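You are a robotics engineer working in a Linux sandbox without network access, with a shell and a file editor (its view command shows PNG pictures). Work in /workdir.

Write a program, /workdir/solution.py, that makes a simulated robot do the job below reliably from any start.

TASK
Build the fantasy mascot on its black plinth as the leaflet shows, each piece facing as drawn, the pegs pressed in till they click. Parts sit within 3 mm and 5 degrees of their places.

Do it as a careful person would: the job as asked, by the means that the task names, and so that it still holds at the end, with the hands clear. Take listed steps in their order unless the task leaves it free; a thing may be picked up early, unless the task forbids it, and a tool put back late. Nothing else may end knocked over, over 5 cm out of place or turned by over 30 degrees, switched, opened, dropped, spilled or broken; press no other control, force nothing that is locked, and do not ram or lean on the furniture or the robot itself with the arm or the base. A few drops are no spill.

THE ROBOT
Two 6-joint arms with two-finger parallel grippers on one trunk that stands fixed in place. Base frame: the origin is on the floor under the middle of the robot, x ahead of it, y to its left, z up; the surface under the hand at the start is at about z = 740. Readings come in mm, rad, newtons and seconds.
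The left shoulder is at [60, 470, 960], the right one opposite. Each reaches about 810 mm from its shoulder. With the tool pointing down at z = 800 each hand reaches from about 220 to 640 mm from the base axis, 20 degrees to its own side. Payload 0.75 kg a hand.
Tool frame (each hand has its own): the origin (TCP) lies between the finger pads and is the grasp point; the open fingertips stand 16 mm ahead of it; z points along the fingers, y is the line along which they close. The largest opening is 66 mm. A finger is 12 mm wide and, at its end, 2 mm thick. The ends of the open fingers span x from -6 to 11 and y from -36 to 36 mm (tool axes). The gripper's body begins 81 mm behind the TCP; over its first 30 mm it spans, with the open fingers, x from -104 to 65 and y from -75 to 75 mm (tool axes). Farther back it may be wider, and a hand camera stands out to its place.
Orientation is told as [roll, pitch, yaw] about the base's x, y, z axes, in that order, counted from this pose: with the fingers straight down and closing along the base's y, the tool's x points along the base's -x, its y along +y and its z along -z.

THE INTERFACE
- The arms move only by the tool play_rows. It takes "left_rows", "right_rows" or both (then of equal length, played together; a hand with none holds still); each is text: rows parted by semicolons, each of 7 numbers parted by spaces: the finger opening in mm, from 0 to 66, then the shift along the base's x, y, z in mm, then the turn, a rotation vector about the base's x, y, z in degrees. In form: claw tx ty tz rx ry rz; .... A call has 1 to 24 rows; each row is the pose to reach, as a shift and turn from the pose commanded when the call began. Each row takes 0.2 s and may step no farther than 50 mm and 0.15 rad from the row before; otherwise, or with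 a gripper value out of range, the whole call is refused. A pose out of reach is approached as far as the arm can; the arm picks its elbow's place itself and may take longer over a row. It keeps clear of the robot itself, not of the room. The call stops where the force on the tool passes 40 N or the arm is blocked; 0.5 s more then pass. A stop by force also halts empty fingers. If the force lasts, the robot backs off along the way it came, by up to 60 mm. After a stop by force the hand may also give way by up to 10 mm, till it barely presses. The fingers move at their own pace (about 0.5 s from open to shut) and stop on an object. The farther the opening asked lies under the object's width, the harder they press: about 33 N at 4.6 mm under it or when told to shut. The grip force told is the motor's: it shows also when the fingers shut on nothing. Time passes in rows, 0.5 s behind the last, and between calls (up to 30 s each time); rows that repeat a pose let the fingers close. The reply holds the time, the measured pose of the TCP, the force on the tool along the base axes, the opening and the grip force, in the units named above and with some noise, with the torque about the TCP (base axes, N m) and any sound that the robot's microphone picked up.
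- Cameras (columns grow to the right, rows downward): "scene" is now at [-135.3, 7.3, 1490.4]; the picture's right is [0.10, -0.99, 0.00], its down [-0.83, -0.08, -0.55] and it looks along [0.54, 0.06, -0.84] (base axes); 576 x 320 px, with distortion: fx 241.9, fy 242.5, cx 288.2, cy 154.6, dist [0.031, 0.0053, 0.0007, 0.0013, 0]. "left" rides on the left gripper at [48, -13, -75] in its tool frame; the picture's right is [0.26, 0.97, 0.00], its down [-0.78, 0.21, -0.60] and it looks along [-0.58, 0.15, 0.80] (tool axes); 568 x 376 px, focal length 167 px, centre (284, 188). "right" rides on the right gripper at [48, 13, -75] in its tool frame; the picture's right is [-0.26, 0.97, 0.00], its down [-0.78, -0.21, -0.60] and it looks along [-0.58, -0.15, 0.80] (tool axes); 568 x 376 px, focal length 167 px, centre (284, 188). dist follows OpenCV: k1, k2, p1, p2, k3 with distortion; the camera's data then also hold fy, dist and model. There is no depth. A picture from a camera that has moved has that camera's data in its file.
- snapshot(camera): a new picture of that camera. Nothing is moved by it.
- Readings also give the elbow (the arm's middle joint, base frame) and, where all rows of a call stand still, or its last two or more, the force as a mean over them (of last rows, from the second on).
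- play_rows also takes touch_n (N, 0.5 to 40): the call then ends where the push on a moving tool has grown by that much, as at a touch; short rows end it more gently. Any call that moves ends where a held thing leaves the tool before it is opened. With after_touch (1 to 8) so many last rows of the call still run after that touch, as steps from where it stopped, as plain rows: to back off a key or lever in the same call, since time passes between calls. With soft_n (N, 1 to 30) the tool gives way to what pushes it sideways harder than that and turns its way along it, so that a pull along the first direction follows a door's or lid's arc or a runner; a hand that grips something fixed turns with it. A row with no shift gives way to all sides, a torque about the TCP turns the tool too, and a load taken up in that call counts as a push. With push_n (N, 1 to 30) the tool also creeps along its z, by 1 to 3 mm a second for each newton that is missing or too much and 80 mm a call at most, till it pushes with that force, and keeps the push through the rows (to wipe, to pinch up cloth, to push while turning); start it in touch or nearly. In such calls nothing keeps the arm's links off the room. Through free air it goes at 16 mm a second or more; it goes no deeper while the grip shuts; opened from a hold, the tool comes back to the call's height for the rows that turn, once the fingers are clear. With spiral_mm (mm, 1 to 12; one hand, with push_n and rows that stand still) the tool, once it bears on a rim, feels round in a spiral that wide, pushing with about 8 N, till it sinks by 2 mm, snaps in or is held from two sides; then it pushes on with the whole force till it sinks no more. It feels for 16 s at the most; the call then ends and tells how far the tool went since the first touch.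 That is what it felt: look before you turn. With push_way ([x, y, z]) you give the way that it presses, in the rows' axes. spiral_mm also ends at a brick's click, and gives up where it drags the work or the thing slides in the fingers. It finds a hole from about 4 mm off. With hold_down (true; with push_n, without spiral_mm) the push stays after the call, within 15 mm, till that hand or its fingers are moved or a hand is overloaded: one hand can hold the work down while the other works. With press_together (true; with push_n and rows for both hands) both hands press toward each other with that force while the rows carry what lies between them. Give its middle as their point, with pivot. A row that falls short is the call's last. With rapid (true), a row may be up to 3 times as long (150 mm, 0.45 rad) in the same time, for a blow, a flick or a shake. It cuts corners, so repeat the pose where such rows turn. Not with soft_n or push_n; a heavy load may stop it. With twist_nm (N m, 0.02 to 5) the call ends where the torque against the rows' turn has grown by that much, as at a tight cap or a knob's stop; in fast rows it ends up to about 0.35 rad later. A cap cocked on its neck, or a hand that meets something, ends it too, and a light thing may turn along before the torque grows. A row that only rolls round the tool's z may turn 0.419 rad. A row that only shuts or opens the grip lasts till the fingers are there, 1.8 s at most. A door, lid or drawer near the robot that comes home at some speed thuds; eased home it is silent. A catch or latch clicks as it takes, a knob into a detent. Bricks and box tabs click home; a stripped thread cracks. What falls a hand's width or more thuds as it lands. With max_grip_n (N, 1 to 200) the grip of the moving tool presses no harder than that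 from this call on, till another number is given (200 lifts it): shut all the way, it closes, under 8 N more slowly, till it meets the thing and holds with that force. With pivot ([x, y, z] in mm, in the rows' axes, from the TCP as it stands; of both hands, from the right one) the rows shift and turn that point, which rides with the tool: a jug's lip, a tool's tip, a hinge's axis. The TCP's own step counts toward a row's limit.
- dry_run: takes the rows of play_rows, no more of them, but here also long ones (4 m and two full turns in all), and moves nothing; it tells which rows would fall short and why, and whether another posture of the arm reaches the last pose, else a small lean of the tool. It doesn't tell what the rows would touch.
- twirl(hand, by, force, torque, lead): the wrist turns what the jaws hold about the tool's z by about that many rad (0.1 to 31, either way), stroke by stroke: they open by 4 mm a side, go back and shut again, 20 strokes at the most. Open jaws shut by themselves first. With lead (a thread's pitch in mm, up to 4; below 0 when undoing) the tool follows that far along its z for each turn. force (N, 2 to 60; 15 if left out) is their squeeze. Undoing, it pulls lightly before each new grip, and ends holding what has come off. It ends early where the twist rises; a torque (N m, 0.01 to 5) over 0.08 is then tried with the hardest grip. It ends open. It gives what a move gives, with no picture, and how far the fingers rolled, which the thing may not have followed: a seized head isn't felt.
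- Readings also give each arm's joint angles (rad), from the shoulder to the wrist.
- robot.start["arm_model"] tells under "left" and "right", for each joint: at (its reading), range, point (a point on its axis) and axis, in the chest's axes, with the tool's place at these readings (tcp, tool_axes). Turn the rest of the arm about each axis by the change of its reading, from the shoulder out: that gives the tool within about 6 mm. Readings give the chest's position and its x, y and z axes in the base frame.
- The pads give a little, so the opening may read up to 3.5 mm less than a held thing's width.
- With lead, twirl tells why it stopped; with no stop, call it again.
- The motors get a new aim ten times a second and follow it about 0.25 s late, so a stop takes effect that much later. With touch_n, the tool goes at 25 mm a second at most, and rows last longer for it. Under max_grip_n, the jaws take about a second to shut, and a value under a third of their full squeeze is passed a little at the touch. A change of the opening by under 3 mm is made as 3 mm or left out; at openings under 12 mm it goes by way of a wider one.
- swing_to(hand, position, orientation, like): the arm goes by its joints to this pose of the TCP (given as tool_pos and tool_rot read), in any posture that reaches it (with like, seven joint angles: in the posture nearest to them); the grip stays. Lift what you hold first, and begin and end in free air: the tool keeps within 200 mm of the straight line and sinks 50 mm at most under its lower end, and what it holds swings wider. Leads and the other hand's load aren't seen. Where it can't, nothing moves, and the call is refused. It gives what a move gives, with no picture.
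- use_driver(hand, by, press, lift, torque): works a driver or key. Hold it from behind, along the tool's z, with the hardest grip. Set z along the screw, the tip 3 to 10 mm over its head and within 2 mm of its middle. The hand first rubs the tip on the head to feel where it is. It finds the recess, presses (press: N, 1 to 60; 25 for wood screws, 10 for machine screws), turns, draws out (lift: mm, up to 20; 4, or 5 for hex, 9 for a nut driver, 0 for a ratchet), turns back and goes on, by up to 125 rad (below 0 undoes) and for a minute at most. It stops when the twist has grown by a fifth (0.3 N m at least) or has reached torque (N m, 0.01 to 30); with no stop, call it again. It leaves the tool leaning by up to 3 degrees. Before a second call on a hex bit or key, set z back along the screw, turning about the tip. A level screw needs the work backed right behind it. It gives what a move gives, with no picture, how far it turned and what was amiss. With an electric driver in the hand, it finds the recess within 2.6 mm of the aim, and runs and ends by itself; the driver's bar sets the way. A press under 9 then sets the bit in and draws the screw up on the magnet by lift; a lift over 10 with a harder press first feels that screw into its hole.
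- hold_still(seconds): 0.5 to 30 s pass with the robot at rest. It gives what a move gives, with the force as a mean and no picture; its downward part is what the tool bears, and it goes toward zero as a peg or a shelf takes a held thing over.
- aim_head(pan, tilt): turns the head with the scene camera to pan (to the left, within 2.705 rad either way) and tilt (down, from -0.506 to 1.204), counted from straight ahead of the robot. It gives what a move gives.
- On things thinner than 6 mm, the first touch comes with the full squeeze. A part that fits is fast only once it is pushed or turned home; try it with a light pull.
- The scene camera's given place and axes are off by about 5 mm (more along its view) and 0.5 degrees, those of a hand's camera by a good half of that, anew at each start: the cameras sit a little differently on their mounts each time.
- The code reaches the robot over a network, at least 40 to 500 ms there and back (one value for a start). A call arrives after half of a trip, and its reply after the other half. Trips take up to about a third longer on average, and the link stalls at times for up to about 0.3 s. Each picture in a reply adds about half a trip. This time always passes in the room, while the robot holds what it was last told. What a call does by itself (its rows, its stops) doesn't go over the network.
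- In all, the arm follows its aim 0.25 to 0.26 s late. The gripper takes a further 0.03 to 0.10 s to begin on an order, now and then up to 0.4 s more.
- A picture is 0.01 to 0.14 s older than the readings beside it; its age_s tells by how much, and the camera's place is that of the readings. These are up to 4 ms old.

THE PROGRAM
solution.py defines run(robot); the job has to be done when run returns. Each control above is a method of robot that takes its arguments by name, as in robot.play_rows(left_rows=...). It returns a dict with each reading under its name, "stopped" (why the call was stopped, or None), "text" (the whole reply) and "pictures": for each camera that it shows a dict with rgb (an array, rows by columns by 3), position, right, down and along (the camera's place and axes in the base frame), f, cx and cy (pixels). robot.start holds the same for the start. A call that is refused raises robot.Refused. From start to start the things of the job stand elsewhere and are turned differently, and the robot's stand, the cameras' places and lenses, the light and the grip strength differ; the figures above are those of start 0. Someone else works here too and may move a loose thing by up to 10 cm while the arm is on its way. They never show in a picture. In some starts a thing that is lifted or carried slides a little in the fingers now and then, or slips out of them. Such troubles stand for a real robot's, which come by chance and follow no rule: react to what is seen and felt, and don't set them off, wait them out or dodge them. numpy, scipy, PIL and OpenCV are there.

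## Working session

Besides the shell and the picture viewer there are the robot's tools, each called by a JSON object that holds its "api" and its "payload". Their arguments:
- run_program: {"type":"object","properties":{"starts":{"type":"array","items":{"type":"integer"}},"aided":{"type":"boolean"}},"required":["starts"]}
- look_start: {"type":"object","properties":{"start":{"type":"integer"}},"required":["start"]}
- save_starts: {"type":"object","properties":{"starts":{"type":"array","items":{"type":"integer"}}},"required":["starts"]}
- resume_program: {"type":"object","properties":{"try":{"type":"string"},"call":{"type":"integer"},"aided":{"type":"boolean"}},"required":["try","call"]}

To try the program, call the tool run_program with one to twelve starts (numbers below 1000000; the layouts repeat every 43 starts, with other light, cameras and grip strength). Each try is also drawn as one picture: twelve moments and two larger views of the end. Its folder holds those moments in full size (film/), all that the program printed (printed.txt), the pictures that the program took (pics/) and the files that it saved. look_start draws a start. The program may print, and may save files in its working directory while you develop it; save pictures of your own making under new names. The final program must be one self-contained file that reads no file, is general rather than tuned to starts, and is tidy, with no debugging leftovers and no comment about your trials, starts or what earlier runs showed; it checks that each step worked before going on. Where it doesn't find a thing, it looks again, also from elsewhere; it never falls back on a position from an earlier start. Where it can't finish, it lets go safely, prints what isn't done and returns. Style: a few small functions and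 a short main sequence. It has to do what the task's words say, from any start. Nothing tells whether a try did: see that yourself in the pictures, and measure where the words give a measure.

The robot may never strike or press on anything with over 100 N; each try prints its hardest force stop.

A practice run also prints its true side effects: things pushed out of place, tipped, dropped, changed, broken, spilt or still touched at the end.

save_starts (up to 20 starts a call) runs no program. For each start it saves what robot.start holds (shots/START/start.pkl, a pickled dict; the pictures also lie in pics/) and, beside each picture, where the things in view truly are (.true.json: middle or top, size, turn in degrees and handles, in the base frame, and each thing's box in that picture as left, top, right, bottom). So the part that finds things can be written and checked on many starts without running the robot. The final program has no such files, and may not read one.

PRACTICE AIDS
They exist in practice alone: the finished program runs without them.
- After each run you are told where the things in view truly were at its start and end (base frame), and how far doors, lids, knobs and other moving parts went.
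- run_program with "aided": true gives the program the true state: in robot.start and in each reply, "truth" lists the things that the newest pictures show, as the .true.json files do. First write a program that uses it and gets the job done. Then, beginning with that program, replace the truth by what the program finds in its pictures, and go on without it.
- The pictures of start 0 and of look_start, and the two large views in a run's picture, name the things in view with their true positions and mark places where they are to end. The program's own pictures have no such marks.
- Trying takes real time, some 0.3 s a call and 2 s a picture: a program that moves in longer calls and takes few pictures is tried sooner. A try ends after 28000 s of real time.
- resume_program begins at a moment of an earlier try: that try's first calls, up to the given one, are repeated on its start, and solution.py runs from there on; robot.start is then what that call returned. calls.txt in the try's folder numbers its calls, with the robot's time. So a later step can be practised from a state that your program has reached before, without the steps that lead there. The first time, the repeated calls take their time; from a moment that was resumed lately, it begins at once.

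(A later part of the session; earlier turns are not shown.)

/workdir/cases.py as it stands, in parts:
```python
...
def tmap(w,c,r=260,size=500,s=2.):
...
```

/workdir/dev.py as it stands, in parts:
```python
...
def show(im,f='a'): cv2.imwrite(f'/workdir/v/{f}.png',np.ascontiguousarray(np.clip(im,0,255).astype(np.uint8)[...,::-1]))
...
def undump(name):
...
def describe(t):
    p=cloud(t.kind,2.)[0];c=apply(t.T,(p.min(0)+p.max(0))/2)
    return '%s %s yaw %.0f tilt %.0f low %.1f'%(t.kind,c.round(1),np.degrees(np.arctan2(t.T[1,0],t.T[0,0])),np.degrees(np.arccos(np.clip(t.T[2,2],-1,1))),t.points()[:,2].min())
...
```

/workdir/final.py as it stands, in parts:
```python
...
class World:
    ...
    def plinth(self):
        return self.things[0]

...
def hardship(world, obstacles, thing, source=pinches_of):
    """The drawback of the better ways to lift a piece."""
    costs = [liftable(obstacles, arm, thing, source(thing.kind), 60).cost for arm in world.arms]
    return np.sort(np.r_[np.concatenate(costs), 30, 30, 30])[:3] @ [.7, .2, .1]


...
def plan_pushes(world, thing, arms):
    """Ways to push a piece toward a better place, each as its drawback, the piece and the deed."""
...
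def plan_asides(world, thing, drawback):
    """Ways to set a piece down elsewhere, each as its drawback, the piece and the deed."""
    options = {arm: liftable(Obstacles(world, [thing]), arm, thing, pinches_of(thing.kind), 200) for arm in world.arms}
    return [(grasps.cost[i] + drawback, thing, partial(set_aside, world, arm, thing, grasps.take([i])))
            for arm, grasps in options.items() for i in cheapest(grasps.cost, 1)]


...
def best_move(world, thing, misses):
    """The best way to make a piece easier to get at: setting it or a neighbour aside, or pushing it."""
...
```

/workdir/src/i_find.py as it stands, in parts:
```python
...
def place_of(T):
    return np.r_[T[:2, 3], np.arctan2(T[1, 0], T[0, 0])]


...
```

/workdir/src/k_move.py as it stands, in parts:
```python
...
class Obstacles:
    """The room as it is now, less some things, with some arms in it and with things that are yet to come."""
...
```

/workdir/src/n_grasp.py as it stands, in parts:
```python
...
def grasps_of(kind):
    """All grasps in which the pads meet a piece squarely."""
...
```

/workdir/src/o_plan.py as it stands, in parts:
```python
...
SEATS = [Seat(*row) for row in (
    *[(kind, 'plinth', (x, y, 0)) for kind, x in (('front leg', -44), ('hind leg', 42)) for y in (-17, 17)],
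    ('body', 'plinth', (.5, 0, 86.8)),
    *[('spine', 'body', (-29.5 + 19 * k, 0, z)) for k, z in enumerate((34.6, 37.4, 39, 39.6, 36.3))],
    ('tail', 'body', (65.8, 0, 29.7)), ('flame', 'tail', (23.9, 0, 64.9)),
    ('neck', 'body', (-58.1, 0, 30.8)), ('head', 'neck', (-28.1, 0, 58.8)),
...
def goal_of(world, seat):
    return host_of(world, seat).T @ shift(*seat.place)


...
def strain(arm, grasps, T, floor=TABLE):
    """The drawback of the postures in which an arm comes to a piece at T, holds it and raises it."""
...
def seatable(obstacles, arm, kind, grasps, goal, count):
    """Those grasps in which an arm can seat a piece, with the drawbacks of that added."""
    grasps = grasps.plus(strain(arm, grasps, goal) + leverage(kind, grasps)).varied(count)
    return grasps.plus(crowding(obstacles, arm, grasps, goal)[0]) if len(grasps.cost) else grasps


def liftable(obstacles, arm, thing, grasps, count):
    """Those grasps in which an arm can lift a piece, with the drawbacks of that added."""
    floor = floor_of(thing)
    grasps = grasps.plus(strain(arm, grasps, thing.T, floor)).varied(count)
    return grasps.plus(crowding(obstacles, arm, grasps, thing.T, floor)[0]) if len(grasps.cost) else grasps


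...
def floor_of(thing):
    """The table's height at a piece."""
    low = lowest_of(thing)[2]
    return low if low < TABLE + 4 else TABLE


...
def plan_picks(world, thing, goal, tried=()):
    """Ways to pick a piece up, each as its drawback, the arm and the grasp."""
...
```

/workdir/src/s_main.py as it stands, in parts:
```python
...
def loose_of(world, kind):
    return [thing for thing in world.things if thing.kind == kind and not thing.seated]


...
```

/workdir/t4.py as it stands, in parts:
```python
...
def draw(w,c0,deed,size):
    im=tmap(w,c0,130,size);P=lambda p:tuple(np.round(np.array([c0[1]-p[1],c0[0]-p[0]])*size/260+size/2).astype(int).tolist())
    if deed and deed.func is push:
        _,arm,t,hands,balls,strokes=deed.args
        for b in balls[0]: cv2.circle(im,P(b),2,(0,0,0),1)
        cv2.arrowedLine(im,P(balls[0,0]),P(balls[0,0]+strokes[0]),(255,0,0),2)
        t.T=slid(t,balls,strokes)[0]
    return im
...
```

```bash
cd /workdir && cat src/r_free.py
```

```text
# ---------------------------------------------------------------- freeing a piece that is hard to get at

# The middles of the balls of 4 mm radius that stand for a fingertip.
TIP = np.array([[x, y, z] for x in (1.5, 6.5) for y, z in ((0, 13), (1, 6), (3, -2))])


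def dot(a, b):
    return (a * b).sum(-1, keepdims=True)


def pushers(arm, openings):
    """The middles of the balls that stand for a hand's fingertips and for what it holds, in the tool's frame."""
    balls = TIP + np.multiply.outer(openings, [[0, .5, 0]])
    parts = [balls, balls * [1, -1, 1]]
    if arm.load:
        points, normals = cloud(arm.load.kind, 2.)[:2]
        points = points - 3.5 * unit(normals)
        points = points[np.unique(np.floor(points / [7, 7, 8] + .5), axis=0, return_index=True)[1]]
        parts.append(np.tile(apply(arm.grip, points), (len(openings), 1, 1)))
    return np.concatenate(parts, 1)


def stroking(arm, rows, floor):
    """Rows of x, y, their shifts, bearing, lean, roll and opening as hands on the table, their balls and their strokes."""
    R = spin(2, rows[:, 4]) @ spin(1, rows[:, 5]) @ DOWN @ spin(2, rows[:, 6])
    openings = np.full(len(rows), arm.opening) if arm.load else rows[:, 7] * (rows[:, 7] > 14)
    balls = apply(pose(R), pushers(arm, openings))
    balls = np.take_along_axis(balls, balls[..., 2:].argsort(1), 1)
    places = np.c_[rows[:, :2] - balls[:, :12, :2].mean(1), floor + 4 - balls[:, 0, 2]]
    hands = Grasps(pose(R, places), openings, 0 * openings, 0 * openings, 3 - 3 * np.cos(rows[:, 5]), 0 * places)
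    return hands, balls + places[:, None], np.c_[rows[:, 2:4], np.zeros(len(rows))]


def slid(thing, balls, strokes):
    """The poses in which strokes of balls may leave a piece; what is not known is drawn by chance."""
    points, count = thing.points(1.), len(strokes)
    middle, tree, moves, riding = points.mean(0), cKDTree(points), pose(p=0 * strokes), np.zeros(count, bool)
    friction, radii = RANDOM.uniform(.15, .6, (count, 1)), RANDOM.uniform(.45, .9, (count, 1)) * norm(points[:, :2].std(0))
    balls = balls[:, :16] + RANDOM.normal(size=(count, 1, 3)) * [2, 2, .7]
    for share in np.linspace(0, 1, 45):
        tips = apply(inv(moves), balls + share * strokes[:, None])
        gaps, nearest = tree.query(tips, distance_upper_bound=4)
        i = np.flatnonzero((gaps.min(1) < 4) & ~riding)
        j = gaps[i].argmin(1)
        touches = points[nearest[i, j]]
        normals = unit(touches - tips[i, j]) * [1, 1, 0]
        riding[i], normals = norm(normals) < .45, unit(normals)
        ways, swings = np.einsum('nij,ni->nj', moves[i, :3, :3], strokes[i]), np.cross(UP, touches - middle) / radii[i]
        sticking, tangents = ways - swings * dot(swings, ways) / (1 + dot(swings, swings)), np.cross(UP, normals)
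        slants = dot(sticking, tangents) / np.maximum(dot(sticking, normals), .1)
        forces = normals + tangents * np.clip(slants, -friction[i], friction[i])
        forces *= (4 - gaps[i, j, None]) / np.maximum(dot(forces + swings * dot(swings, forces), normals), .5)
        moves[i] = moves[i] @ shift(*middle) @ step_pose(np.c_[forces, UP * dot(swings, forces) / radii[i]]) @ shift(*-middle)
    return moves @ thing.T


def hardship(world, obstacles, thing, source=pinches_of):
    """The drawback of the better ways to lift a piece."""
    costs = [liftable(obstacles, arm, thing, source(thing.kind), 60).cost for arm in world.arms]
    return np.sort(np.r_[np.concatenate(costs), 30, 30, 30])[:3] @ [.7, .2, .1]


def outlook(world, obstacles, thing):
    """A measure for poses of a piece: the drawback of the way that is left to one from which it is easy to lift."""
    moves = upright(RANDOM.normal(size=(1200, 3)) * [1, 1, .02] * RANDOM.uniform(20, 80, (1200, 1)), 0)
    goals = shift(*thing.middle) @ moves @ shift(*-thing.middle) @ thing.T
    goals = goals[room_at(obstacles, thing.kind, goals, 3) > 2][:250]
    drawbacks = [hardship(world, obstacles, Thing(thing.kind, T), grasps_of) for T in goals]
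    marks, room = RANDOM.choice(cloud(thing.kind, 4.)[0], 25), room_at(obstacles, thing.kind, thing.T, 2)

    def drawback(poses):
        ways = cdist(*(apply(T, marks).reshape(-1, 75) / 5 for T in (poses, goals)))
        places = apply(poses, middle_of(thing.kind))
        jam = np.clip(room - room_at(obstacles, thing.kind, poses, 2), 0, 6)
        far = np.maximum(remoteness(places) - 660, 0)
        return (ways / 5 + drawbacks).min(1, initial=60) + (far / 20) ** 2 + (jam / 1.5) ** 2 + 2 * peril(places)
    return drawback


def weigh_pushes(world, arm, thing, rows, drawback):
    """The best of rows that tell pushes, their drawbacks, and by how much they are likely to lessen that of the piece."""
    floor, now = floor_of(thing), drawback(thing.T[None])
    before, after = Obstacles(world, [arm.load]), Obstacles(world, [arm.load, thing])
    hands, balls, strokes = stroking(arm, rows, floor)
    stages = [hands._replace(G=pose(p=share * strokes) @ hands.G) for share in (0, .5, 1)]
    costs, gains = hands.cost + sum(strain(arm, stage, pose(), floor - 6) for stage in stages[::2]), np.zeros(len(rows))
    i = cheapest(costs + RANDOM.uniform(0, 30, len(rows)), 20000)
    n = [np.isfinite(costs).sum()]  # DEV
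    for obstacles, moves in ((before, 0 * strokes), (after, strokes), (after, strokes / 2), (before, -15 * hands.G[:, :3, 2])):
        moved = balls[i] + moves[i, None]
        i = i[obstacles.gaps(np.concatenate([moved, np.full_like(moved[..., :1], 4)], 2), 2, 0) > .5]
    i = i[:3000]
    n.append(len(i))  # DEV
    for repeats, kept in ((1, 600), (3, 100), (12, 25)):
        if len(i):
            many = np.repeat(i, repeats)
            ends = slid(thing, balls[many], strokes[many])
            found = now - drawback(ends) - 5 * (norm(ends[:, :3, 3] - thing.T[:3, 3]) < 3)
            gains[i] = np.maximum(found, found / 2).reshape(-1, repeats).mean(1)
            i = i[cheapest(costs[i] / 5 - gains[i], kept)]
        if len(i) and repeats == 1:
            for stage, obstacles in zip(stages, (before, after, after)):
                costs[i] += crowding(obstacles, arm, stage.take(i), pose(), floor)[0]
            i = i[np.isfinite(costs[i])]
            n.append(len(i))  # DEV
    say('    weigh', arm.name, np.array(n), now, gains[i[:2]], costs[i[:2]], rows[i[:1]].round(1))  # DEV
    return rows[i], now + costs[i] / 5 - gains[i], gains[i]


def plan_pushes(world, thing, arms):
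    """Ways to push a piece toward a better place, each as its drawback, the piece and the deed."""
    drawback, plans, count = outlook(world, Obstacles(world, [thing, arms[0].load]), thing), [], 50000
    for arm in arms:
        ways = spin(2, RANDOM.uniform(-np.pi, np.pi, count))[:, 0, :2]
        starts = RANDOM.choice(thing.points(), count)[:, :2] - ways * RANDOM.uniform(10, 45, (count, 1))
        bearings = np.arctan2(470 * arm.side - starts[:, 1], 60 - starts[:, 0]) + RANDOM.uniform(-1.46, 1.46, count) ** 3
        rows = np.c_[starts, ways * RANDOM.uniform(25, 85, (count, 1)), bearings,
                     RANDOM.uniform([0, -np.pi, -10], [1, np.pi, 50], (count, 3))]
        rows, costs, gains = weigh_pushes(world, arm, thing, rows, drawback)
        for spread in (1, .6, .3):
            if len(rows):
                changes = RANDOM.normal(size=(1500, 8)) * [6, 6, 12, 12, .2, .1, .3, 6] * spread
                rows, costs, gains = weigh_pushes(world, arm, thing, np.r_[rows, RANDOM.choice(rows, 1500) + changes], drawback)
        for i in np.flatnonzero(gains > 1)[:1]:
            deed = partial(push, world, arm, thing, *stroking(arm, rows[[i]], floor_of(thing)))
            plans.append((min(5 + costs[i], 18 + costs[i] / 20), thing, deed))
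    return plans


def clear_hands(world, keep=False):
    """Lets go of what stands in the mascot, lays down or keeps what is carried, and takes the hands out of the way."""
    for arm in sorted(world.arms, key=lambda arm: arm.load is not None):
        with suppress(Trouble):
            if arm.load and (arm.load.seated or arm.load is arm.other.load):
                release(world, arm)
            elif arm.load:
                glide(arm, shift(z=RISE) @ arm.tool, pace=.3)
        with suppress(Trouble):
            if arm.load and not (keep and arm.opening > 1.5):
                lay_down(world, arm)
        with suppress(Trouble):
            travel(world, arm, home(arm))


def views_of(world, place, distances):
    views, free = [], [arm for arm in world.arms if not arm.load]
    for _ in range(3):
        sights = [unit(place - view.C[:3, 3]) for view in views]
        view = look_at(world, free, place, distances, sights) or look_at(world, world.arms, place, distances, sights)
        views += [view] if view else []
    return views


def find_again(world, thing):
    """Looks for a loose piece where it was last, then round that place, then all over the table."""
    views = views_of(world, np.r_[thing.middle[:2], min(thing.middle[2], DECK)], (170, 230))
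    if lowest_of(thing)[2] > DECK + 5 or not match(thing, views, (1.2, .004), (4, .1), *leeway(None, thing)):
        world.things = [other for other in world.things if other is not thing]
        take_stock(world, views)
        if lacking(world, thing.kind):
            search(world)


def push(world, arm, thing, hands, balls, strokes):
    """Lowers the fingertips, or what they hold, onto the table beside a piece and strokes along it."""
    was = thing.T  # DEV
    come_to(world, arm, thing, hands._replace(G=inv(thing.T) @ hands.G), floor_of(thing))
    for _ in range(2):
        steer(arm, hands.G[0] @ shift(z=-14), .4)
    glide(arm, hands.G[0], shift(z=-3) @ hands.G[0], pace=.15)
    T = shift(z=arm.tool[2, 3] - hands.G[0, 2, 3]) @ hands.G[0]
    say('  touch', (arm.tool - hands.G[0])[:3, 3].round(1), arm.force)  # DEV
    glide(arm, T, shift(*strokes[0]) @ T, pace=.15)
    say('  stroked', (arm.tool - T)[:3, 3].round(1), arm.force)  # DEV
    thing.T = slid(thing, balls, strokes)[0]
    outcome = thing.T  # DEV
    back = shift(*-5 * unit(strokes[0])) @ arm.tool
    glide(arm, back, back @ shift(z=-BACK), pace=.3)
    if arm.load:
        fit_load(arm, [snapshot(world, arm.name)])
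    find_again(world, thing)
    now = min(loose_of(world, thing.kind), key=lambda other: norm(other.middle - thing.middle), default=thing); dump((world, was, balls, strokes, now.T), 'push_%d.pkl' % CLOCK[1])  # DEV
    say('  PUSHED', strokes[0].round(), hands.width, 'expected', describe(Thing(thing.kind, outcome)), 'got', describe(now))  # DEV


def set_aside(world, arm, thing, grasp):
    pick(world, thing, arm, grasp)
    lay_down(world, arm)


def plan_asides(world, thing, drawback):
    """Ways to set a piece down elsewhere, each as its drawback, the piece and the deed."""
    options = {arm: liftable(Obstacles(world, [thing]), arm, thing, pinches_of(thing.kind), 200) for arm in world.arms}
    return [(grasps.cost[i] + drawback, thing, partial(set_aside, world, arm, thing, grasps.take([i])))
            for arm, grasps in options.items() for i in cheapest(grasps.cost, 1)]


def remoteness(places):
    """How far places are from the nearer shoulder."""
    return np.hypot(places[..., 0] - 60, np.abs(places[..., 1]) - 470)


def rake(world, arm, thing, leg, grasp, goal):
    """Draws a piece nearer with a leg that is held by its upper end."""
    pick(world, leg, arm, grasp)
    arm = bring(world, arm, goal, [], 0)
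    for count in range(7):
        thing = min(loose_of(world, thing.kind), key=lambda other: norm(other.middle - thing.middle), default=thing)
        wanted = hardship(world, Obstacles(world, [thing, leg]), thing) > 4
        plans = plan_pushes(world, thing, [arm]) if wanted else []
        if not plans:
            break
        plans[0][2]()
    lay_down(world, arm)
    if not count:
        raise Trouble('there is no way to draw the %s nearer' % thing.kind)


def plan_rakes(world, thing, drawback):
    """Ways to get a leg into a grasp that reaches far toward a piece, each as its drawback, the piece and the deed."""
    shoulder = np.array([60, np.copysign(470, thing.middle[1]), TABLE + 15])
    out = unit((thing.middle - shoulder) * [1, 1, 0])
    goal = pose(spin(2, np.arctan2(-out[1], -out[0])) @ spin(1, .95), shoulder + 765 * out)
    return [(drawback + cost / 10, thing, partial(rake, world, arm, thing, leg, grasp, goal))
            for leg in loose_of(world, 'front leg') + loose_of(world, 'hind leg') if leg is not thing
            for cost, arm, grasp, _ in plan_picks(world, leg, goal)[:1] if cost < 25]


def best_move(world, thing, misses):
    """The best way to make a piece easier to get at: setting it or a neighbour aside, or pushing it."""
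    plans = [(np.inf, thing, None)] + plan_asides(world, thing, 5 + 3 * misses)
    if min(plan[0] for plan in plans) > 10:
        if lowest_of(thing)[2] < TABLE + 8 and not in_rack(world, lowest_of(thing)):
            plans += plan_pushes(world, thing, world.arms)
            plans += plan_rakes(world, thing, 14 + 2 * misses) if remoteness(thing.middle) > 675 else []
        for other in world.things[1:]:
            apart = norm((other.middle - thing.middle)[:2])
            if other is not thing and not other.seated and apart < 130:
                rest = hardship(world, Obstacles(world, [thing, other]), thing)
                plans += plan_asides(world, other, min(3 + rest, 11 + apart / 6))
    return min(plans, key=lambda plan: plan[0])


def hardest_piece(world, kind):
    """Of the pieces of a kind, the one that will be hardest to get at when its turn comes, and how hard."""
    step = next(step for step in STEPS if any(seat.kind == kind for seat in step))
    earlier = [seat.kind for seat in SEATS[:SEATS.index(step[0])]] + [kind]
    obstacles = Obstacles(world, [thing for thing in world.things if thing.kind in earlier],
                          coming=blueprint(world)[:SEATS.index(step[-1])])
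    found = [(thing, hardship(world, obstacles, thing, grasps_of))
             for thing in loose_of(world, kind) if not in_rack(world, lowest_of(thing))]
    return max(found, key=lambda pair: pair[1], default=(None, 0))


def clear_site(world):
    """Moves the pieces that are hard to get at, while the mascot is not yet in the way."""
    for kind in dict.fromkeys(seat.kind for seat in SEATS):
        misses = 0
        for _ in range(14):
            thing, later = hardest_piece(world, kind)
            cost, moved, deed = best_move(world, thing, misses) if later > 7 else (np.inf, None, None)
            say('SITE', describe(thing), later, cost, deed and (deed.func.__name__, deed.args[1].name, moved.kind)) if later > 7 else 0  # DEV
            if cost > later:
                break
            try:
                deed()
            except (Trouble, ValueError):
                trouble_dump(world, sys.exc_info()[1])  # DEV
                misses += 1
                clear_hands(world)
                with suppress(Trouble, ValueError):
                    find_again(world, moved)
```

```bash
cd /workdir && cat src/o_plan.py
```

```text
# ---------------------------------------------------------------- planning the way of a piece

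BACK, RISE, HAND_OVER = 42., 30., 2.5
PLAYS = np.array([8., 5.5, 3.])
Seat = namedtuple('Seat', 'kind host place')
# The leaflet's steps: each piece with the one that it sits on, and its place on that.
SEATS = [Seat(*row) for row in (
    *[(kind, 'plinth', (x, y, 0)) for kind, x in (('front leg', -44), ('hind leg', 42)) for y in (-17, 17)],
    ('body', 'plinth', (.5, 0, 86.8)),
    *[('spine', 'body', (-29.5 + 19 * k, 0, z)) for k, z in enumerate((34.6, 37.4, 39, 39.6, 36.3))],
    ('tail', 'body', (65.8, 0, 29.7)), ('flame', 'tail', (23.9, 0, 64.9)),
    ('neck', 'body', (-58.1, 0, 30.8)), ('head', 'neck', (-28.1, 0, 58.8)),
    ('left horn', 'head', (5.6, -10, 22.7)), ('right horn', 'head', (5.6, 10, 22.7)),
    ('left ear', 'head', (31.2, -12, 23.8)), ('right ear', 'head', (31.2, 12, 23.8)),
    ('left wing', 'body', (-20.3, -17, 33)), ('right wing', 'body', (-20.3, 17, 33)))]
STEPS = [list(step) for _, step in groupby(SEATS, lambda seat: seat.kind.split()[-1])]
# Where a piece's joint lies in its own frame, if not at the origin.
JOINTS = {'body': (0, 0, -28.6), 'head': (16.4, 0, -18.8)}
# Where the fingertips may press on top of a piece.
SPOTS = {'body': [(-44, 0), (42, 0), (0, 0)], 'head': [(16.4, 0)]}


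def host_of(world, seat):
    return next(thing for thing in world.things if thing.kind == seat.host)


def goal_of(world, seat):
    return host_of(world, seat).T @ shift(*seat.place)


def blueprint(world):
    """The pieces as they will stand in the finished mascot, in the leaflet's order."""
    things = [world.plinth]
    for seat in SEATS:
        host = next(thing for thing in things if thing.kind == seat.host)
        things.append(Thing(seat.kind, host.T @ shift(*seat.place)))
    return things[1:]


def short_of(value, plenty, least, scale):
    """The drawback of a value that is less than plenty; infinite under the least."""
    return np.where(value >= least, (np.maximum(plenty - value, 0) / scale) ** 2, np.inf)


def cheapest(costs, count):
    """The indices of the least of the finite costs."""
    return np.argsort(costs)[:min(np.isfinite(costs).sum(), count)]


def strain(arm, grasps, T, floor=TABLE):
    """The drawback of the postures in which an arm comes to a piece at T, holds it and raises it."""
    tools = T @ grasps.G
    q = arm.joints_for(np.array([tools, tools @ shift(z=-BACK), shift(z=RISE) @ tools]))
    ups = tools[:, 2]
    tips = ups @ [PAD_MIDDLE, 0, 16, 1] - 6 * np.abs(ups[:, 0]) - (grasps.passage / 2 + 6) * np.abs(ups[:, 1])
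    palm = (ups[:, :3] @ PALM[:, :3].T - PALM[:, 3]).min(1) + ups[:, 3]
    return short_of(slack(q).min(0), .25, 0, .15) + short_of(tips - floor, 1.5, -3, 1.5) + short_of(palm - floor, 6, 1.2, 5)


def crowding(obstacles, arm, grasps, T, floor=None):
    """The drawback of the lack of room round a hand at a piece, and the best opening to come or go with.

    At a piece that lies on a floor, the fingers want more play and may brush the neighbours.
    """
    care, least, floor = (1, -3.5, floor) if floor else (.3, 0, TABLE)
    tools = T @ grasps.G
    lane = tools @ pose(p=np.outer([0, -12, -BACK], UP))[:, None]
    openings = np.where(grasps.passage > 0, np.clip(grasps.passage + 2 * PLAYS[:, None], 12, 66), grasps.width)
    shut = obstacles.gaps(placed(pose(p=np.outer([0, RISE / 2], UP))[:, None] @ tools, padded_hand(grasps.width)), 5, floor - 7)
    gaps = np.array([obstacles.gaps(placed(lane, padded_hand(opening)), 5, floor - 7).min(0) for opening in openings])
    costs = short_of(np.minimum(gaps, shut.min(0)), 5, least, 2.8) + care * short_of(openings - grasps.passage, 16 * (grasps.passage > 0), 0, 9)
    q = arm.joints_for(lane[::2])
    rest = np.minimum(obstacles.gaps(forearm_balls(arm.side, q), 25), 4 * trunk_gap(arm, q)).min(0)
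    return costs.min(0) + short_of(rest, 25, 5, 20), openings[costs.argmin(0), np.arange(len(tools))]


def leverage(kind, grasps):
    """The drawback of pressing a piece in from beside its joint, from far above it, or where the fingers slide."""
    lever = apply(grasps.G, np.array([PAD_MIDDLE, 0, 8])) - JOINTS.get(kind, 0)
    aside, above = norm(lever[:, :2]), lever[:, 2] + 8
    return (aside / 22) ** 2 + (np.maximum(aside - .3 * above, 0) / 10) ** 2 + (above / 80) ** 2 + (
        np.clip(.15 - grasps.wedge, 0, .4) / .2) ** 2


def seatable(obstacles, arm, kind, grasps, goal, count):
    """Those grasps in which an arm can seat a piece, with the drawbacks of that added."""
    grasps = grasps.plus(strain(arm, grasps, goal) + leverage(kind, grasps)).varied(count)
    return grasps.plus(crowding(obstacles, arm, grasps, goal)[0]) if len(grasps.cost) else grasps


def liftable(obstacles, arm, thing, grasps, count):
    """Those grasps in which an arm can lift a piece, with the drawbacks of that added."""
    floor = floor_of(thing)
    grasps = grasps.plus(strain(arm, grasps, thing.T, floor)).varied(count)
    return grasps.plus(crowding(obstacles, arm, grasps, thing.T, floor)[0]) if len(grasps.cost) else grasps


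def clash(givers, takers):
    """For each pair of grasps, the drawback of both hands holding the piece at once."""
    def fingers(grasps):
        spans = [placed(grasps.G, hand_balls(opening)) for opening in (grasps.width, grasps.passage + 10)]
        balls = np.concatenate([spans[0], spans[1][:, :-len(PALM)]], 1).astype(np.float32)
        balls[..., 3] += np.minimum(.35 * balls[..., 3], 5)
        return balls
    facing = givers.G[:, :3, 2] @ takers.G[:, :3, 2].T
    gaps, others = np.full(facing.shape, -1.), fingers(takers)
    for i, balls in enumerate(fingers(givers)):
        chosen = others[facing[i] < .5]
        between = cdist(chosen.reshape(-1, 4)[:, :3], balls[:, :3]) - balls[:, 3]
        gaps[i, facing[i] < .5] = (between.min(1).reshape(chosen.shape[:2]) - chosen[..., 3]).min(1)
    return short_of(gaps, 6, 1, 3.5) + short_of(-facing, 0, -.5, .5)


def takers(obstacles, arm, kind, goal, hand_overs):
    """The grasps with which an arm may take over a piece, with the drawbacks of all that follows."""
    grasps = grasps_of(kind)
    found = seatable(obstacles, arm, kind, grasps, goal, 250).varied(40)
    if hand_overs > 1:
        found = join(found, passed_on(grasps.varied(150), takers(obstacles, arm.other, kind, goal, 1)).varied(40))
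    return found.plus(np.full(len(found.cost), HAND_OVER))


def passed_on(grasps, following):
    return grasps.plus((clash(grasps, following) + following.cost).min(1, initial=np.inf))


def join(*lists):
    return Grasps(*(np.concatenate(fields) for fields in zip(*lists)))


def lowest_of(thing):
    points = thing.points()
    return points[points[:, 2].argmin()]


def in_rack(world, points):
    """Which points lie within a rack."""
    return np.any([(points @ planes[:, :3].T + planes[:, 3]).max(-1) < -3
                   for planes in world.blocks()[:len(world.racks)]], 0)


def floor_of(thing):
    """The table's height at a piece."""
    low = lowest_of(thing)[2]
    return low if low < TABLE + 4 else TABLE


def unlike(grasps, tried):
    """The grasps with a drawback for being like ones that were tried."""
    return grasps.plus(sum(np.exp(-norm(grasps.G[:, :3, 3] - G[:3, 3]) ** 2 / 200 - norm(grasps.G[:, :3, 2] - G[:3, 2]) ** 2)
                           * 3 * (grasps.G[:, :3, 1] @ G[:3, 1]) ** 2 for G in tried) + 0 * grasps.cost)


def plan_picks(world, thing, goal, tried=()):
    """Ways to pick a piece up, each as its drawback, the arm and the grasp."""
    obstacles, floor, plans = Obstacles(world, [thing]), floor_of(thing), []
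    for hand_overs, arm in product((0, 1, 2), world.arms):
        if min([plan[0] for plan in plans], default=np.inf) < hand_overs * HAND_OVER + 1.5:
            break
        grasps = grasps_of(thing.kind)
        grasps = unlike(grasps.plus(2 * grasps.cost * in_rack(world, lowest_of(thing))), tried)
        grasps = grasps.plus(strain(arm, grasps, thing.T, floor))
        if hand_overs == 0:
            grasps = seatable(obstacles, arm, thing.kind, grasps, goal, 200)
        grasps = grasps.varied(200)
        if len(grasps.cost):
            grasps = grasps.plus(crowding(obstacles, arm, grasps, thing.T, floor)[0]).varied(30)
        if hand_overs and len(grasps.cost):
            grasps = passed_on(grasps, takers(obstacles, arm.other, thing.kind, goal, hand_overs))
        plans += [(grasps.cost[i], arm, grasps.take([i]), hand_overs) for i in np.argsort(grasps.cost)[:4]]
    return sorted(plans, key=lambda plan: plan[0])
```

```bash
cd /workdir; cat cases.py | head -30; cat t4.py; for r in 049_start177 049_start185 050_start186; do echo == $r; ./lg $r 0 9999 "SITE|PUSHED|TROUBLE|FOUND|ODD" 14 170; done
```

```text
from dev import *
cases=[('017_start5','right horn',0),('017_start9','flame',0),('017_start9','right wing',0),('017_start29','right ear',0),('017_start17','left wing',0),('017_start19','hind leg',1),('039_start0','right wing',0)]
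def case(run,kind,i):
    f=f'runs/{run}/survey.pkl'
    if not os.path.exists(f): f=glob.glob(f'runs/{run}/ck_survey*')[0]
    w=undump(f)[0];t=[t for t in w.things if t.kind==kind][i]
    for seat in SEATS:
        if seat.kind==kind: break
        u=[u for u in w.things if u.kind==seat.kind and not u.seated]
        if not u: u=[Thing(seat.kind,None)];w.things+=u;print("missing",seat.kind)
        u[0].T=goal_of(w,seat);u[0].seated=True
    return w,t,seat
def tmap(w,c,r=260,size=500,s=2.):
    im=np.full((700*2,1300*2,3),200,np.uint8)
    P=lambda p:np.stack([(650-p[...,1])*s,(850-p[...,0])*s],-1).astype(np.int32);Q=lambda p:tuple(map(int,P(p)))
    for d in w.decks(): cv2.fillConvexPoly(im,P(d),(150,130,100))
    L=leaflet_corners(w.leaflet);cv2.polylines(im,[P(L[[0,1,5,4]])],True,(0,0,0))
    pts=np.vstack([u.points(.7) for u in w.things]);col=np.vstack([cloud(u.kind,.7)[2] for u in w.things]);o=np.argsort(pts[:,2])
    u=np.clip(P(pts[o]),0,[2597,1397]);im[u[:,1],u[:,0]]=col[o];im[u[:,1]+1,u[:,0]]=col[o];im[u[:,1],u[:,0]+1]=col[o]
    for p in w.clutter: cv2.circle(im,Q(p),2,(255,0,0),-1)
    for side in(1,-1):
        for R in(600,700): cv2.circle(im,Q(np.array([60,470*side])),int(R*s),(0,160,0))
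    return crop(im,P(np.array(c)),r*s,size)
from cases import *
import dev
dev.say=lambda *a:print('    ',*a)
def draw(w,c0,deed,size):
    im=tmap(w,c0,130,size);P=lambda p:tuple(np.round(np.array([c0[1]-p[1],c0[0]-p[0]])*size/260+size/2).astype(int).tolist())
    if deed and deed.func is push:
        _,arm,t,hands,balls,strokes=deed.args
        for b in balls[0]: cv2.circle(im,P(b),2,(0,0,0),1)
        cv2.arrowedLine(im,P(balls[0,0]),P(balls[0,0]+strokes[0]),(255,0,0),2)
        t.T=slid(t,balls,strokes)[0]
    return im
def simulate(w,t,n=6,size=260):
    ims=[];c0=t.middle
    while len(ims)<n:
        t0=time.time();t,h=hardest_piece(w,t.kind);cost,who,deed=best_move(w,t,0) if h>7 else (99,t,None)
        print('  hardship %.1f best %.1f'%(h,cost),deed and(deed.func.__name__,deed.args[1].name,who.kind),'%.0f s'%(time.time()-t0),flush=True)
        if cost>h: deed=None
        if deed and deed.func is rake:
            _,arm,_,leg,grasp,goal=deed.args
            o={a:seatable(Obstacles(w,[leg]),a,leg.kind,grasps_of(leg.kind),goal,100) for a in w.arms};arm,g=best_of(o);print('   rake',leg.kind,arm.name,tell(g))
            arm.load,arm.grip,arm.opening=leg,inv(g.G[0]),g.width[0];leg.T=shift(0,0,300)@leg.T
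            for _ in range(6):
                t0=time.time();p=plan_pushes(w,t,[arm]) if hardship(w,Obstacles(w,[t,leg]),t)>4 else []
                if not p: break
                ims.append(draw(w,c0,p[0][2],size));print('   raked to',remoteness(t.middle).round(),'%.0f s'%(time.time()-t0),flush=True)
            arm.load=None;w.things.remove(leg);continue
        ims.append(draw(w,c0,deed,size))
        if not deed or deed.func is set_aside and who is t: break
        if deed.func is set_aside: w.things.remove(who)
    return (ims+[ims[0]*0]*n)[:n]
if __name__=='__main__':
  ims=[]
  for a in sys.argv[2:]:
    run,k=a.split(':');k=k.replace('_',' ')
    w=undump(f'runs/{run}/survey.pkl')[0];print(run,k);ims+=simulate(w,hardest_piece(w,k)[0])
    show(sheet(ims,6),sys.argv[1])
== 049_start177
[309 42] FOUND 20 [351.602 -486.106 691.302 455.782]
[309 99] SITE left horn [410.6 -220.4 743.7] yaw 164 tilt 101 low 738.8 9.645768763910933 12.751041990628647 ('set_aside', 'right', 'spine')
[309 127] SITE right horn [652.2 -237.9 745.4] yaw -27 tilt 83 low 738.8 30.0 23.743051951046528 ('set_aside', 'right', 'right wing')
[387 153] SITE right horn [652.2 -237.9 745.4] yaw -27 tilt 83 low 738.8 30.0 21.716401855235837 ('set_aside', 'right', 'right horn')
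== 049_start185
[236 35] FOUND 20 [257.365 -449.006 573.26 477.602]
[236 37] SITE front leg [555.7 4.3 748.4] yaw -104 tilt 89 low 739.0 9.537789147440337 6.27383638415374 ('set_aside', 'left', 'front leg')
[281 84] SITE hind leg [480.8 368.7 749.6] yaw -100 tilt 89 low 739.6 8.414938170594885 11.68237748513317 ('set_aside', 'left', 'front leg')
[281 123] SITE left horn [312.3 -247.1 744.6] yaw -162 tilt 81 low 739.0 14.890166738784936 18.091711940672244 ('set_aside', 'right', 'spine')
[281 124] SITE right horn [358.6 -49.3 746.2] yaw 161 tilt 82 low 740.5 7.795373005967147 7.760307161939564 ('set_aside', 'right', 'right horn')
[330 152] SITE left ear [525.1 -51.4 744.4] yaw -0 tilt 103 low 738.4 30.0 8.853216388317776 ('push', 'right', 'left ear')
[386 155] PUSHED [44. -56. 0.] [-0.] expected left ear [565.8 -100.7 744.4] yaw 26 tilt 103 low 738.4 got left ear [540.1 -83. 745. ] yaw -58 tilt 103 low 738.9
[386 155] SITE left ear [540.1 -83. 745. ] yaw -58 tilt 103 low 738.9 30.0 9.055940336844072 ('set_aside', 'right', 'left ear')
[409 157] SITE right ear [519.6 -91.4 744.6] yaw -12 tilt 103 low 738.4 30.0 7.933224588767493 ('set_aside', 'right', 'right ear')
[431 161] ODD neck [415. 358.6 761.6] yaw 92 tilt 94 low 740.9 False ('left', 1, 'cost 4.6 at [-4. 0. 17.] z [-0.94 0. 0.35] y [0. 1. 0.] w 41 p 42 wedge 0.02')
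== 050_start186
[364 45] FOUND 20 [226.848 -508.529 571.842 438.078]
[364 85] SITE right horn [538.5 -212.2 752.1] yaw -11 tilt 89 low 740.3 30.0 24.8202055929261 ('set_aside', 'right', 'right ear')
[428 117] SITE right horn [538.5 -212.2 752.1] yaw -11 tilt 89 low 740.3 30.0 inf None
[428 162] SITE right wing [569.2 -347.2 749.2] yaw 129 tilt 112 low 742.0 7.933280741507152 6.057749705282122 ('push', 'right', 'right wing')
[482 163] PUSHED [-47. 16. 0.] [0.] expected right wing [565.2 -349.8 749.2] yaw 148 tilt 112 low 742.0 got right wing [571.2 -353. 749. ] yaw 158 tilt 112 low 741.7
```

```bash
cd /workdir && cat > t9.py <<'E'
from cases import *
ims=[]
for run,kind in (('049_start177','body'),('049_start185','left horn'),('050_start186','right horn')):
    w=undump(f'runs/{run}/site.pkl')[0];t=loose_of(w,kind)[0];print(describe(t))
    ims.append(tmap(w,t.middle,150,500))
show(np.hstack(ims))
E
python3 t9.py
```

```text
body [407.9 227.6 772.6] yaw -73 tilt 1 low 738.4
left horn [ 312.3 -247.1  744.6] yaw -162 tilt 81 low 739.0
right horn [ 538.5 -212.2  752.1] yaw -11 tilt 89 low 740.3
```

View /workdir/v/a.png

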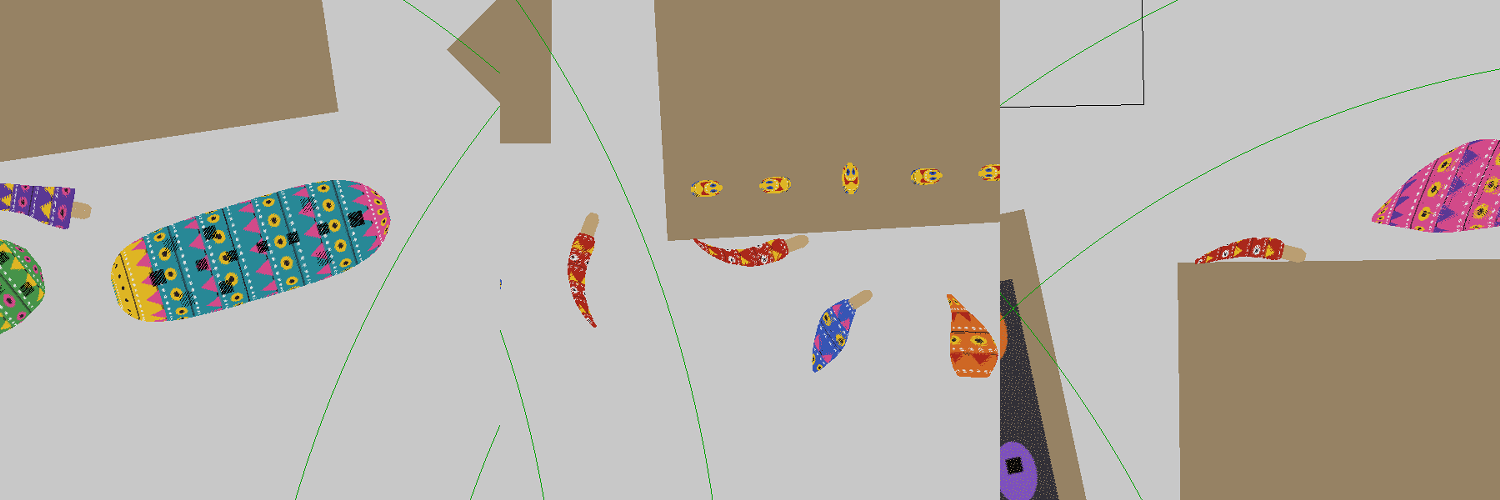

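```bash
cd /workdir && cat > t9.py <<'E'
from t4 import *
w=undump('runs/049_start177/site.pkl')[0]
print(w.plinth.T[:3,3],np.degrees(place_of(w.plinth.T)[2]))
for seat in SEATS[:4]:
    t=loose_of(w,seat.kind)[0];t.T=goal_of(w,seat);t.seated=True
t=loose_of(w,'body')[0];goal=goal_of(w,SEATS[4]);G=grasps_of('body');O=Obstacles(w,[t])
print(len(G.cost),floor_of(t))
for a in w.arms:
    l=liftable(O,a,t,G,100);s=seatable(O,a,'body',G,goal,100)
    print(a.name,np.isfinite(strain(a,G,t.T,floor_of(t))).sum(),np.sort(l.cost)[:4],np.isfinite(strain(a,G,goal)).sum(),np.sort(s.cost)[:4])
P=plan_picks(w,t,goal);print([(round(p[0],1),p[1].name,p[3]) for p in P])
print(best_move(w,t,0))
E
cat > t10.py <<'E'
from t4 import *
ims=[]
for run,kind in (('049_start185','left horn'),('050_start186','right horn')):
    w=undump(f'runs/{run}/site.pkl')[0];t=loose_of(w,kind)[0]
    print(run,hardship(w,Obstacles(w,[t]),t),[(round(p[0],1)) for p in plan_asides(w,t,0)])
    P=plan_pushes(w,t,[w.arms[1]]);print([p[0] for p in P])
    ims.append(draw(w,t.middle,P[0][2] if P else None,500))
show(np.hstack(ims))
E
(python3 t9.py > s1.txt 2>&1 & python3 t10.py > s2.txt 2>&1; wait); cut -c1-220 s1.txt s2.txt; cat src/n_grasp.py
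```

```text
[492.665  -3.385 762.   ] 44.810281895295006
637 738.389248413319
left 253 [1.167 1.43  1.432 1.662] 0 []
right 0 [] 27 [3.679 4.14  4.856 5.237]
[]
(np.float64(6.167137500192522), <dev.Thing object at 0x7fb755ce16d0>, functools.partial(<function set_aside at 0x7fb755cb7ec0>, <dev.World object at 0x7fb755c21fd0>, <dev.Arm object at 0x7fb755c22120>, <dev.Thing object 
        [-0.   ,  1.   , -0.   ,  0.   ],
        [ 0.215, -0.   , -0.977,  1.032],
        [ 0.   ,  0.   ,  0.   ,  1.   ]]]), width=array([56.9]), passage=array([57.826]), wedge=array([-0.137]), cost=array([1.167]), skew=array([[ 0., -0., -0.]]))))
049_start185 14.890166738784936 [np.float64(14.6)]
         weigh right [24426   675   284] [6.931] [-2.5 -2.5] [0.09  0.145] [[ 268.4 -210.6   24.3   -5.9   -1.     0.2    2.4    4. ]]
         weigh right [1417 1002  524] [6.931] [-2.5 -2.5] [0. 0.] [[ 273.8 -197.6   15.9  -25.1   -2.2   -0.     2.5   -0.2]]
         weigh right [1517 1487  585] [6.931] [-2.5 -2.5] [0. 0.] [[ 266.3 -227.5   14.1   12.8   -2.6   -0.    -2.6    7.9]]
         weigh right [1525 1522  597] [6.931] [-2.5 -2.5] [0. 0.] [[ 269.8 -182.    16.   -44.2   -2.4    0.     2.3  -14.8]]
[]
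050_start186 30.0 []
         weigh right [26787   353   240] [5.452] [-2.5 -2.5] [0.137 0.227] [[ 587.3 -228.8  -26.3    4.8   -2.9    0.3    0.4   20.9]]
         weigh right [1357  983  595] [5.452] [-2.5 -2.5] [0.014 0.029] [[ 571.3 -269.2  -13.4   13.4   -1.2    0.1    0.4   14. ]]
         weigh right [1525 1492  600] [5.452] [-2.5 -2.5] [0.    0.002] [[ 567.5 -266.5   -8.1    5.5   -1.4    0.     0.5    0.8]]
         weigh right [1525 1523  600] [5.452] [-2.5 -2.5] [0. 0.] [[ 560.1 -259.3   -5.3   16.5   -3.9    0.    -0.7    5.3]]
[]
# ---------------------------------------------------------------- ways to hold a piece

PAD_MIDDLE = 4.
# How far from its middle a heavy piece can be held without swinging.
BALANCE = {'body': 14, 'head': 30}
# From which width on a piece is held by its narrow ends.
NARROW_ENDS = {'hind leg': 30}


class Grasps(namedtuple('Grasps', 'G width passage wedge cost skew')):
    """Poses of the tool in a piece's frame, the widths held, the widths that the fingers pass, how much
    the width grows if the fingers slide down, their drawbacks, and how they are turned off square."""

    def take(self, chosen):
        return Grasps(*(field[chosen] for field in self))

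    def plus(self, cost):
        return self._replace(cost=self.cost + cost).take(np.isfinite(cost))

    def varied(self, count):
        """The best grasps, no two of them alike."""
        marks = np.c_[self.G[:, :3, 3] / 7, self.G[:, :3, :3].reshape(-1, 9) / .45]
        order, chosen = np.argsort(self.cost), []
        while len(order) and len(chosen) < count:
            chosen.append(order[0])
            order = order[norm(marks[order] - marks[order[0]]) > 1]
        return self.take(np.array(chosen, int))


def fingertips(places):
    """Random poses of the shut hand in which its tips end on places."""
    bearings, rolls, heights = RANDOM.uniform([-np.pi, -np.pi, .52], [np.pi, np.pi, 1], (len(places), 3)).T
    R = spin(2, bearings) @ spin(1, np.arccos(heights)) @ DOWN @ spin(2, rolls)
    G = pose(R, places + np.outer(np.abs(R[:, 2, :2]) @ [6, 2], UP)) @ shift(-PAD_MIDDLE, 0, -16)
    return Grasps(G, *np.zeros((3, len(G))), 3 - 3 * heights, 0 * places)


def stations(kind):
    """Frames along a piece and its pegs: z runs along it, y is a line for the fingers to close on."""
    part = part_of(kind)
    rings = skin(part, np.linspace(0, 1, 200)[:, None], np.arange(4) * part['repeats'] / 4)
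    line, wide = rings[:, ::2].mean(1), max(rings[100, :2] - rings[100, 2:], key=norm)
    length = np.r_[0, np.cumsum(norm(np.diff(line, axis=0)))]
    frames = []
    for i in np.searchsorted(length, np.arange(4, length[-1] - 4, 3 + length[-1] / 25)):
        along = unit(line[i + 1] - line[i - 1])
        for z in [along] + [UP] * int(.5 < along[2] < .97):
            y = unit(np.cross(z, wide))
            frames += list(pose(np.c_[np.cross(y, z), y, z] @ spin(2, np.arange(12) * np.pi / 12), line[i]))
    for x, y, root, tip, _ in part.get('pegs', ()):
        frames += [pose(spin(2, k * np.pi / 2), [x, y, z]) for k in range(2) for z in np.linspace(root, tip, 9)[4:7]]
    return frames


def pad_spots(margin):
    """Points (x, how far it lies back, z) of a finger's inner face, with a margin round it."""
    z = np.minimum(np.r_[20, 14, 12, 10, 8, 6, 4, 1, -2, -6:-60:-5], 16 + margin)
    x0, x1, back, _ = finger_section(z)
    return np.vstack([np.c_[x0 - margin + (x1 - x0 + 2 * margin) * k, back, z] for k in np.linspace(0, 1, 7)])


def relief(points, cell, places):
    """How far points stand out along +y and along -y at places (x, z)."""
    size = int(240 / cell)
    u, v = np.clip(points[:, ::2] / cell + size / 2 + .5, 0, size - 1).astype(int).T
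    maps = np.full((2, size * size), -9, np.float32)
    for side, image in zip((1, -1), maps):
        np.maximum.at(image, v * size + u, side * points[:, 1].astype(np.float32))
    places = (places / cell + size / 2).astype(np.float32)
    return np.array([cv2.remap(image.reshape(size, size), places, None, cv2.INTER_LINEAR) for image in maps])


def unsteadiness(kind, points, width):
    """The drawback of holding a piece along y by keen edges or from end to end, so that it may twist out."""
    keen = np.clip(width / np.ptp(points[np.abs(points[:, 2]) < 3, 0]) - 2, 0, 1)
    return 3 * np.maximum(keen, width > NARROW_ENDS.get(kind, np.inf))


@lru_cache
def grasps_of(kind):
    """All grasps in which the pads meet a piece squarely."""
    step = 2. if length_of(kind) > 150 else 1.
    angles, depths = np.array(list(product(np.arange(24) * np.pi / 12, (13, 10.5, 7, 2)))).T
    tools = pose(spin(1, angles)) @ pose(p=np.c_[-PAD_MIDDLE + 0 * depths, 0 * depths, -depths])
    spots = np.array([pad_spots(margin) for margin in (0, 2.5, -2.5, 0)])
    places, found = apply(tools, spots.reshape(-1, 3))[..., ::2], []
    for frame in stations(kind):
        slid = places - np.outer(np.repeat([0, 0, 0, 5], spots.shape[1]), frame[2, :3:2])
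        points = apply(inv(frame), cloud(kind, step)[0])
        heights = relief(points, 1.3 * step, slid).reshape(2, len(tools), 4, -1)
        pad = heights[:, :, 0] - spots[0, :, 1]
        reach, outer, inner, below = np.moveaxis((heights - spots[..., 1]).max(3), 2, 0)
        shares = np.maximum(pad - reach[..., None] + .4, 0)
        touch = shares @ spots[0] / shares.sum(2, keepdims=True)
        width, middle = reach.sum(0), (reach[0] - reach[1]) / 2
        passage = 2 * np.maximum(heights[0, :, :2].max((1, 2)) - middle, heights[1, :, :2].max((1, 2)) + middle)
        cost = (np.maximum(outer - reach, 0) ** 2).sum(0) + (np.maximum(width - inner.sum(0), 0) / .7) ** 2
        cost += (norm(touch[0] - touch[1]) / (2 + width / 8)) ** 2 + (np.maximum(8 - width, 0) / 3) ** 2
        cost += (np.maximum(np.abs(touch[..., 2].mean(0) - 3) - 4, 0) / 7) ** 2
        wedge = (below.sum(0) - width) / 5
        G = frame @ tools @ pose(p=np.outer(middle, [0, 1, 0]))
        fields = G, width, passage, wedge, cost + unsteadiness(kind, points, width), 0 * G[:, 0, :3]
        found.append([field[(cost < 3) & (passage < 62)] for field in fields])
    grasps = join(*found)
    tips = apply(inv(grasps.G), hull_of(kind)[::3] + middle_of(kind))
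    grasps = grasps.take(~((tips[..., 2] < -60) & (np.abs(tips[..., 0]) < 70)).any(1))
    lever = norm(apply(inv(grasps.G), middle_of(kind))[:, ::2] - [PAD_MIDDLE, 3]) / BALANCE.get(kind, np.inf)
    grasps = grasps.plus(np.where(lever < 2.5, lever ** 2, np.inf))
    grasps = join(grasps, grasps._replace(G=grasps.G @ pose(spin(2, np.pi), [2 * PAD_MIDDLE, 0, 0])))
    from_camera = cKDTree(cloud(kind, 3.)[0]).query(apply(grasps.G, np.array([48, 0, -75])))[0]
    return grasps.plus(short_of(from_camera, 55, 28, 20))


def about_pads(turns):
    return pose(turn(turns), [PAD_MIDDLE, 0, 10]) @ shift(-PAD_MIDDLE, 0, -10)


@lru_cache
def pinches_of(kind):
    """The square grasps, and skewed ones that are good enough to carry a piece a little way."""
    square, count = grasps_of(kind), 20000
    odds = np.exp(-square.cost) / square.width
    grasps = square.take(RANDOM.choice(len(odds), count, p=odds / odds.sum()))
    skew = RANDOM.uniform(-.6, .6, (count, 3)) * [1, 0, 1] * np.minimum(18 / grasps.width, 1)[:, None]
    G = grasps.G @ pose(p=RANDOM.uniform([-4, 0, -1.5], [4, 0, 0], (count, 3))) @ about_pads(skew)
    points, passages, misses = cloud(kind, 1.2 + length_of(kind) / 120)[0].astype(np.float32), [], []
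    for some in np.split(inv(G).astype(np.float32), 200):
        x, y, z = np.moveaxis(some[:, :3, :3] @ points.T + some[:, :3, 3:], 1, 0)
        within = np.minimum(6 + .24 * (16 - z) - np.abs(x - PAD_MIDDLE), 16 - z)
        outer, inner = (np.array([((side * y + np.minimum(z, 0) / 7) * (within > margin)).max(1) for side in (1, -1)])
                        for margin in (-2, 1))
        passages += list(2 * (np.abs(y) * (within > -2)).max(1))
        misses += list(((outer - inner) ** 2).sum(0))
    passage = np.maximum(passages, grasps.passage)
    costs = 1.5 + (norm(skew) / .22) ** 2 + np.array(misses) / 3
    return join(square, grasps._replace(G=G, passage=passage, skew=skew).plus(np.where((costs < 14) & (passage < 62), costs, np.inf)))
```

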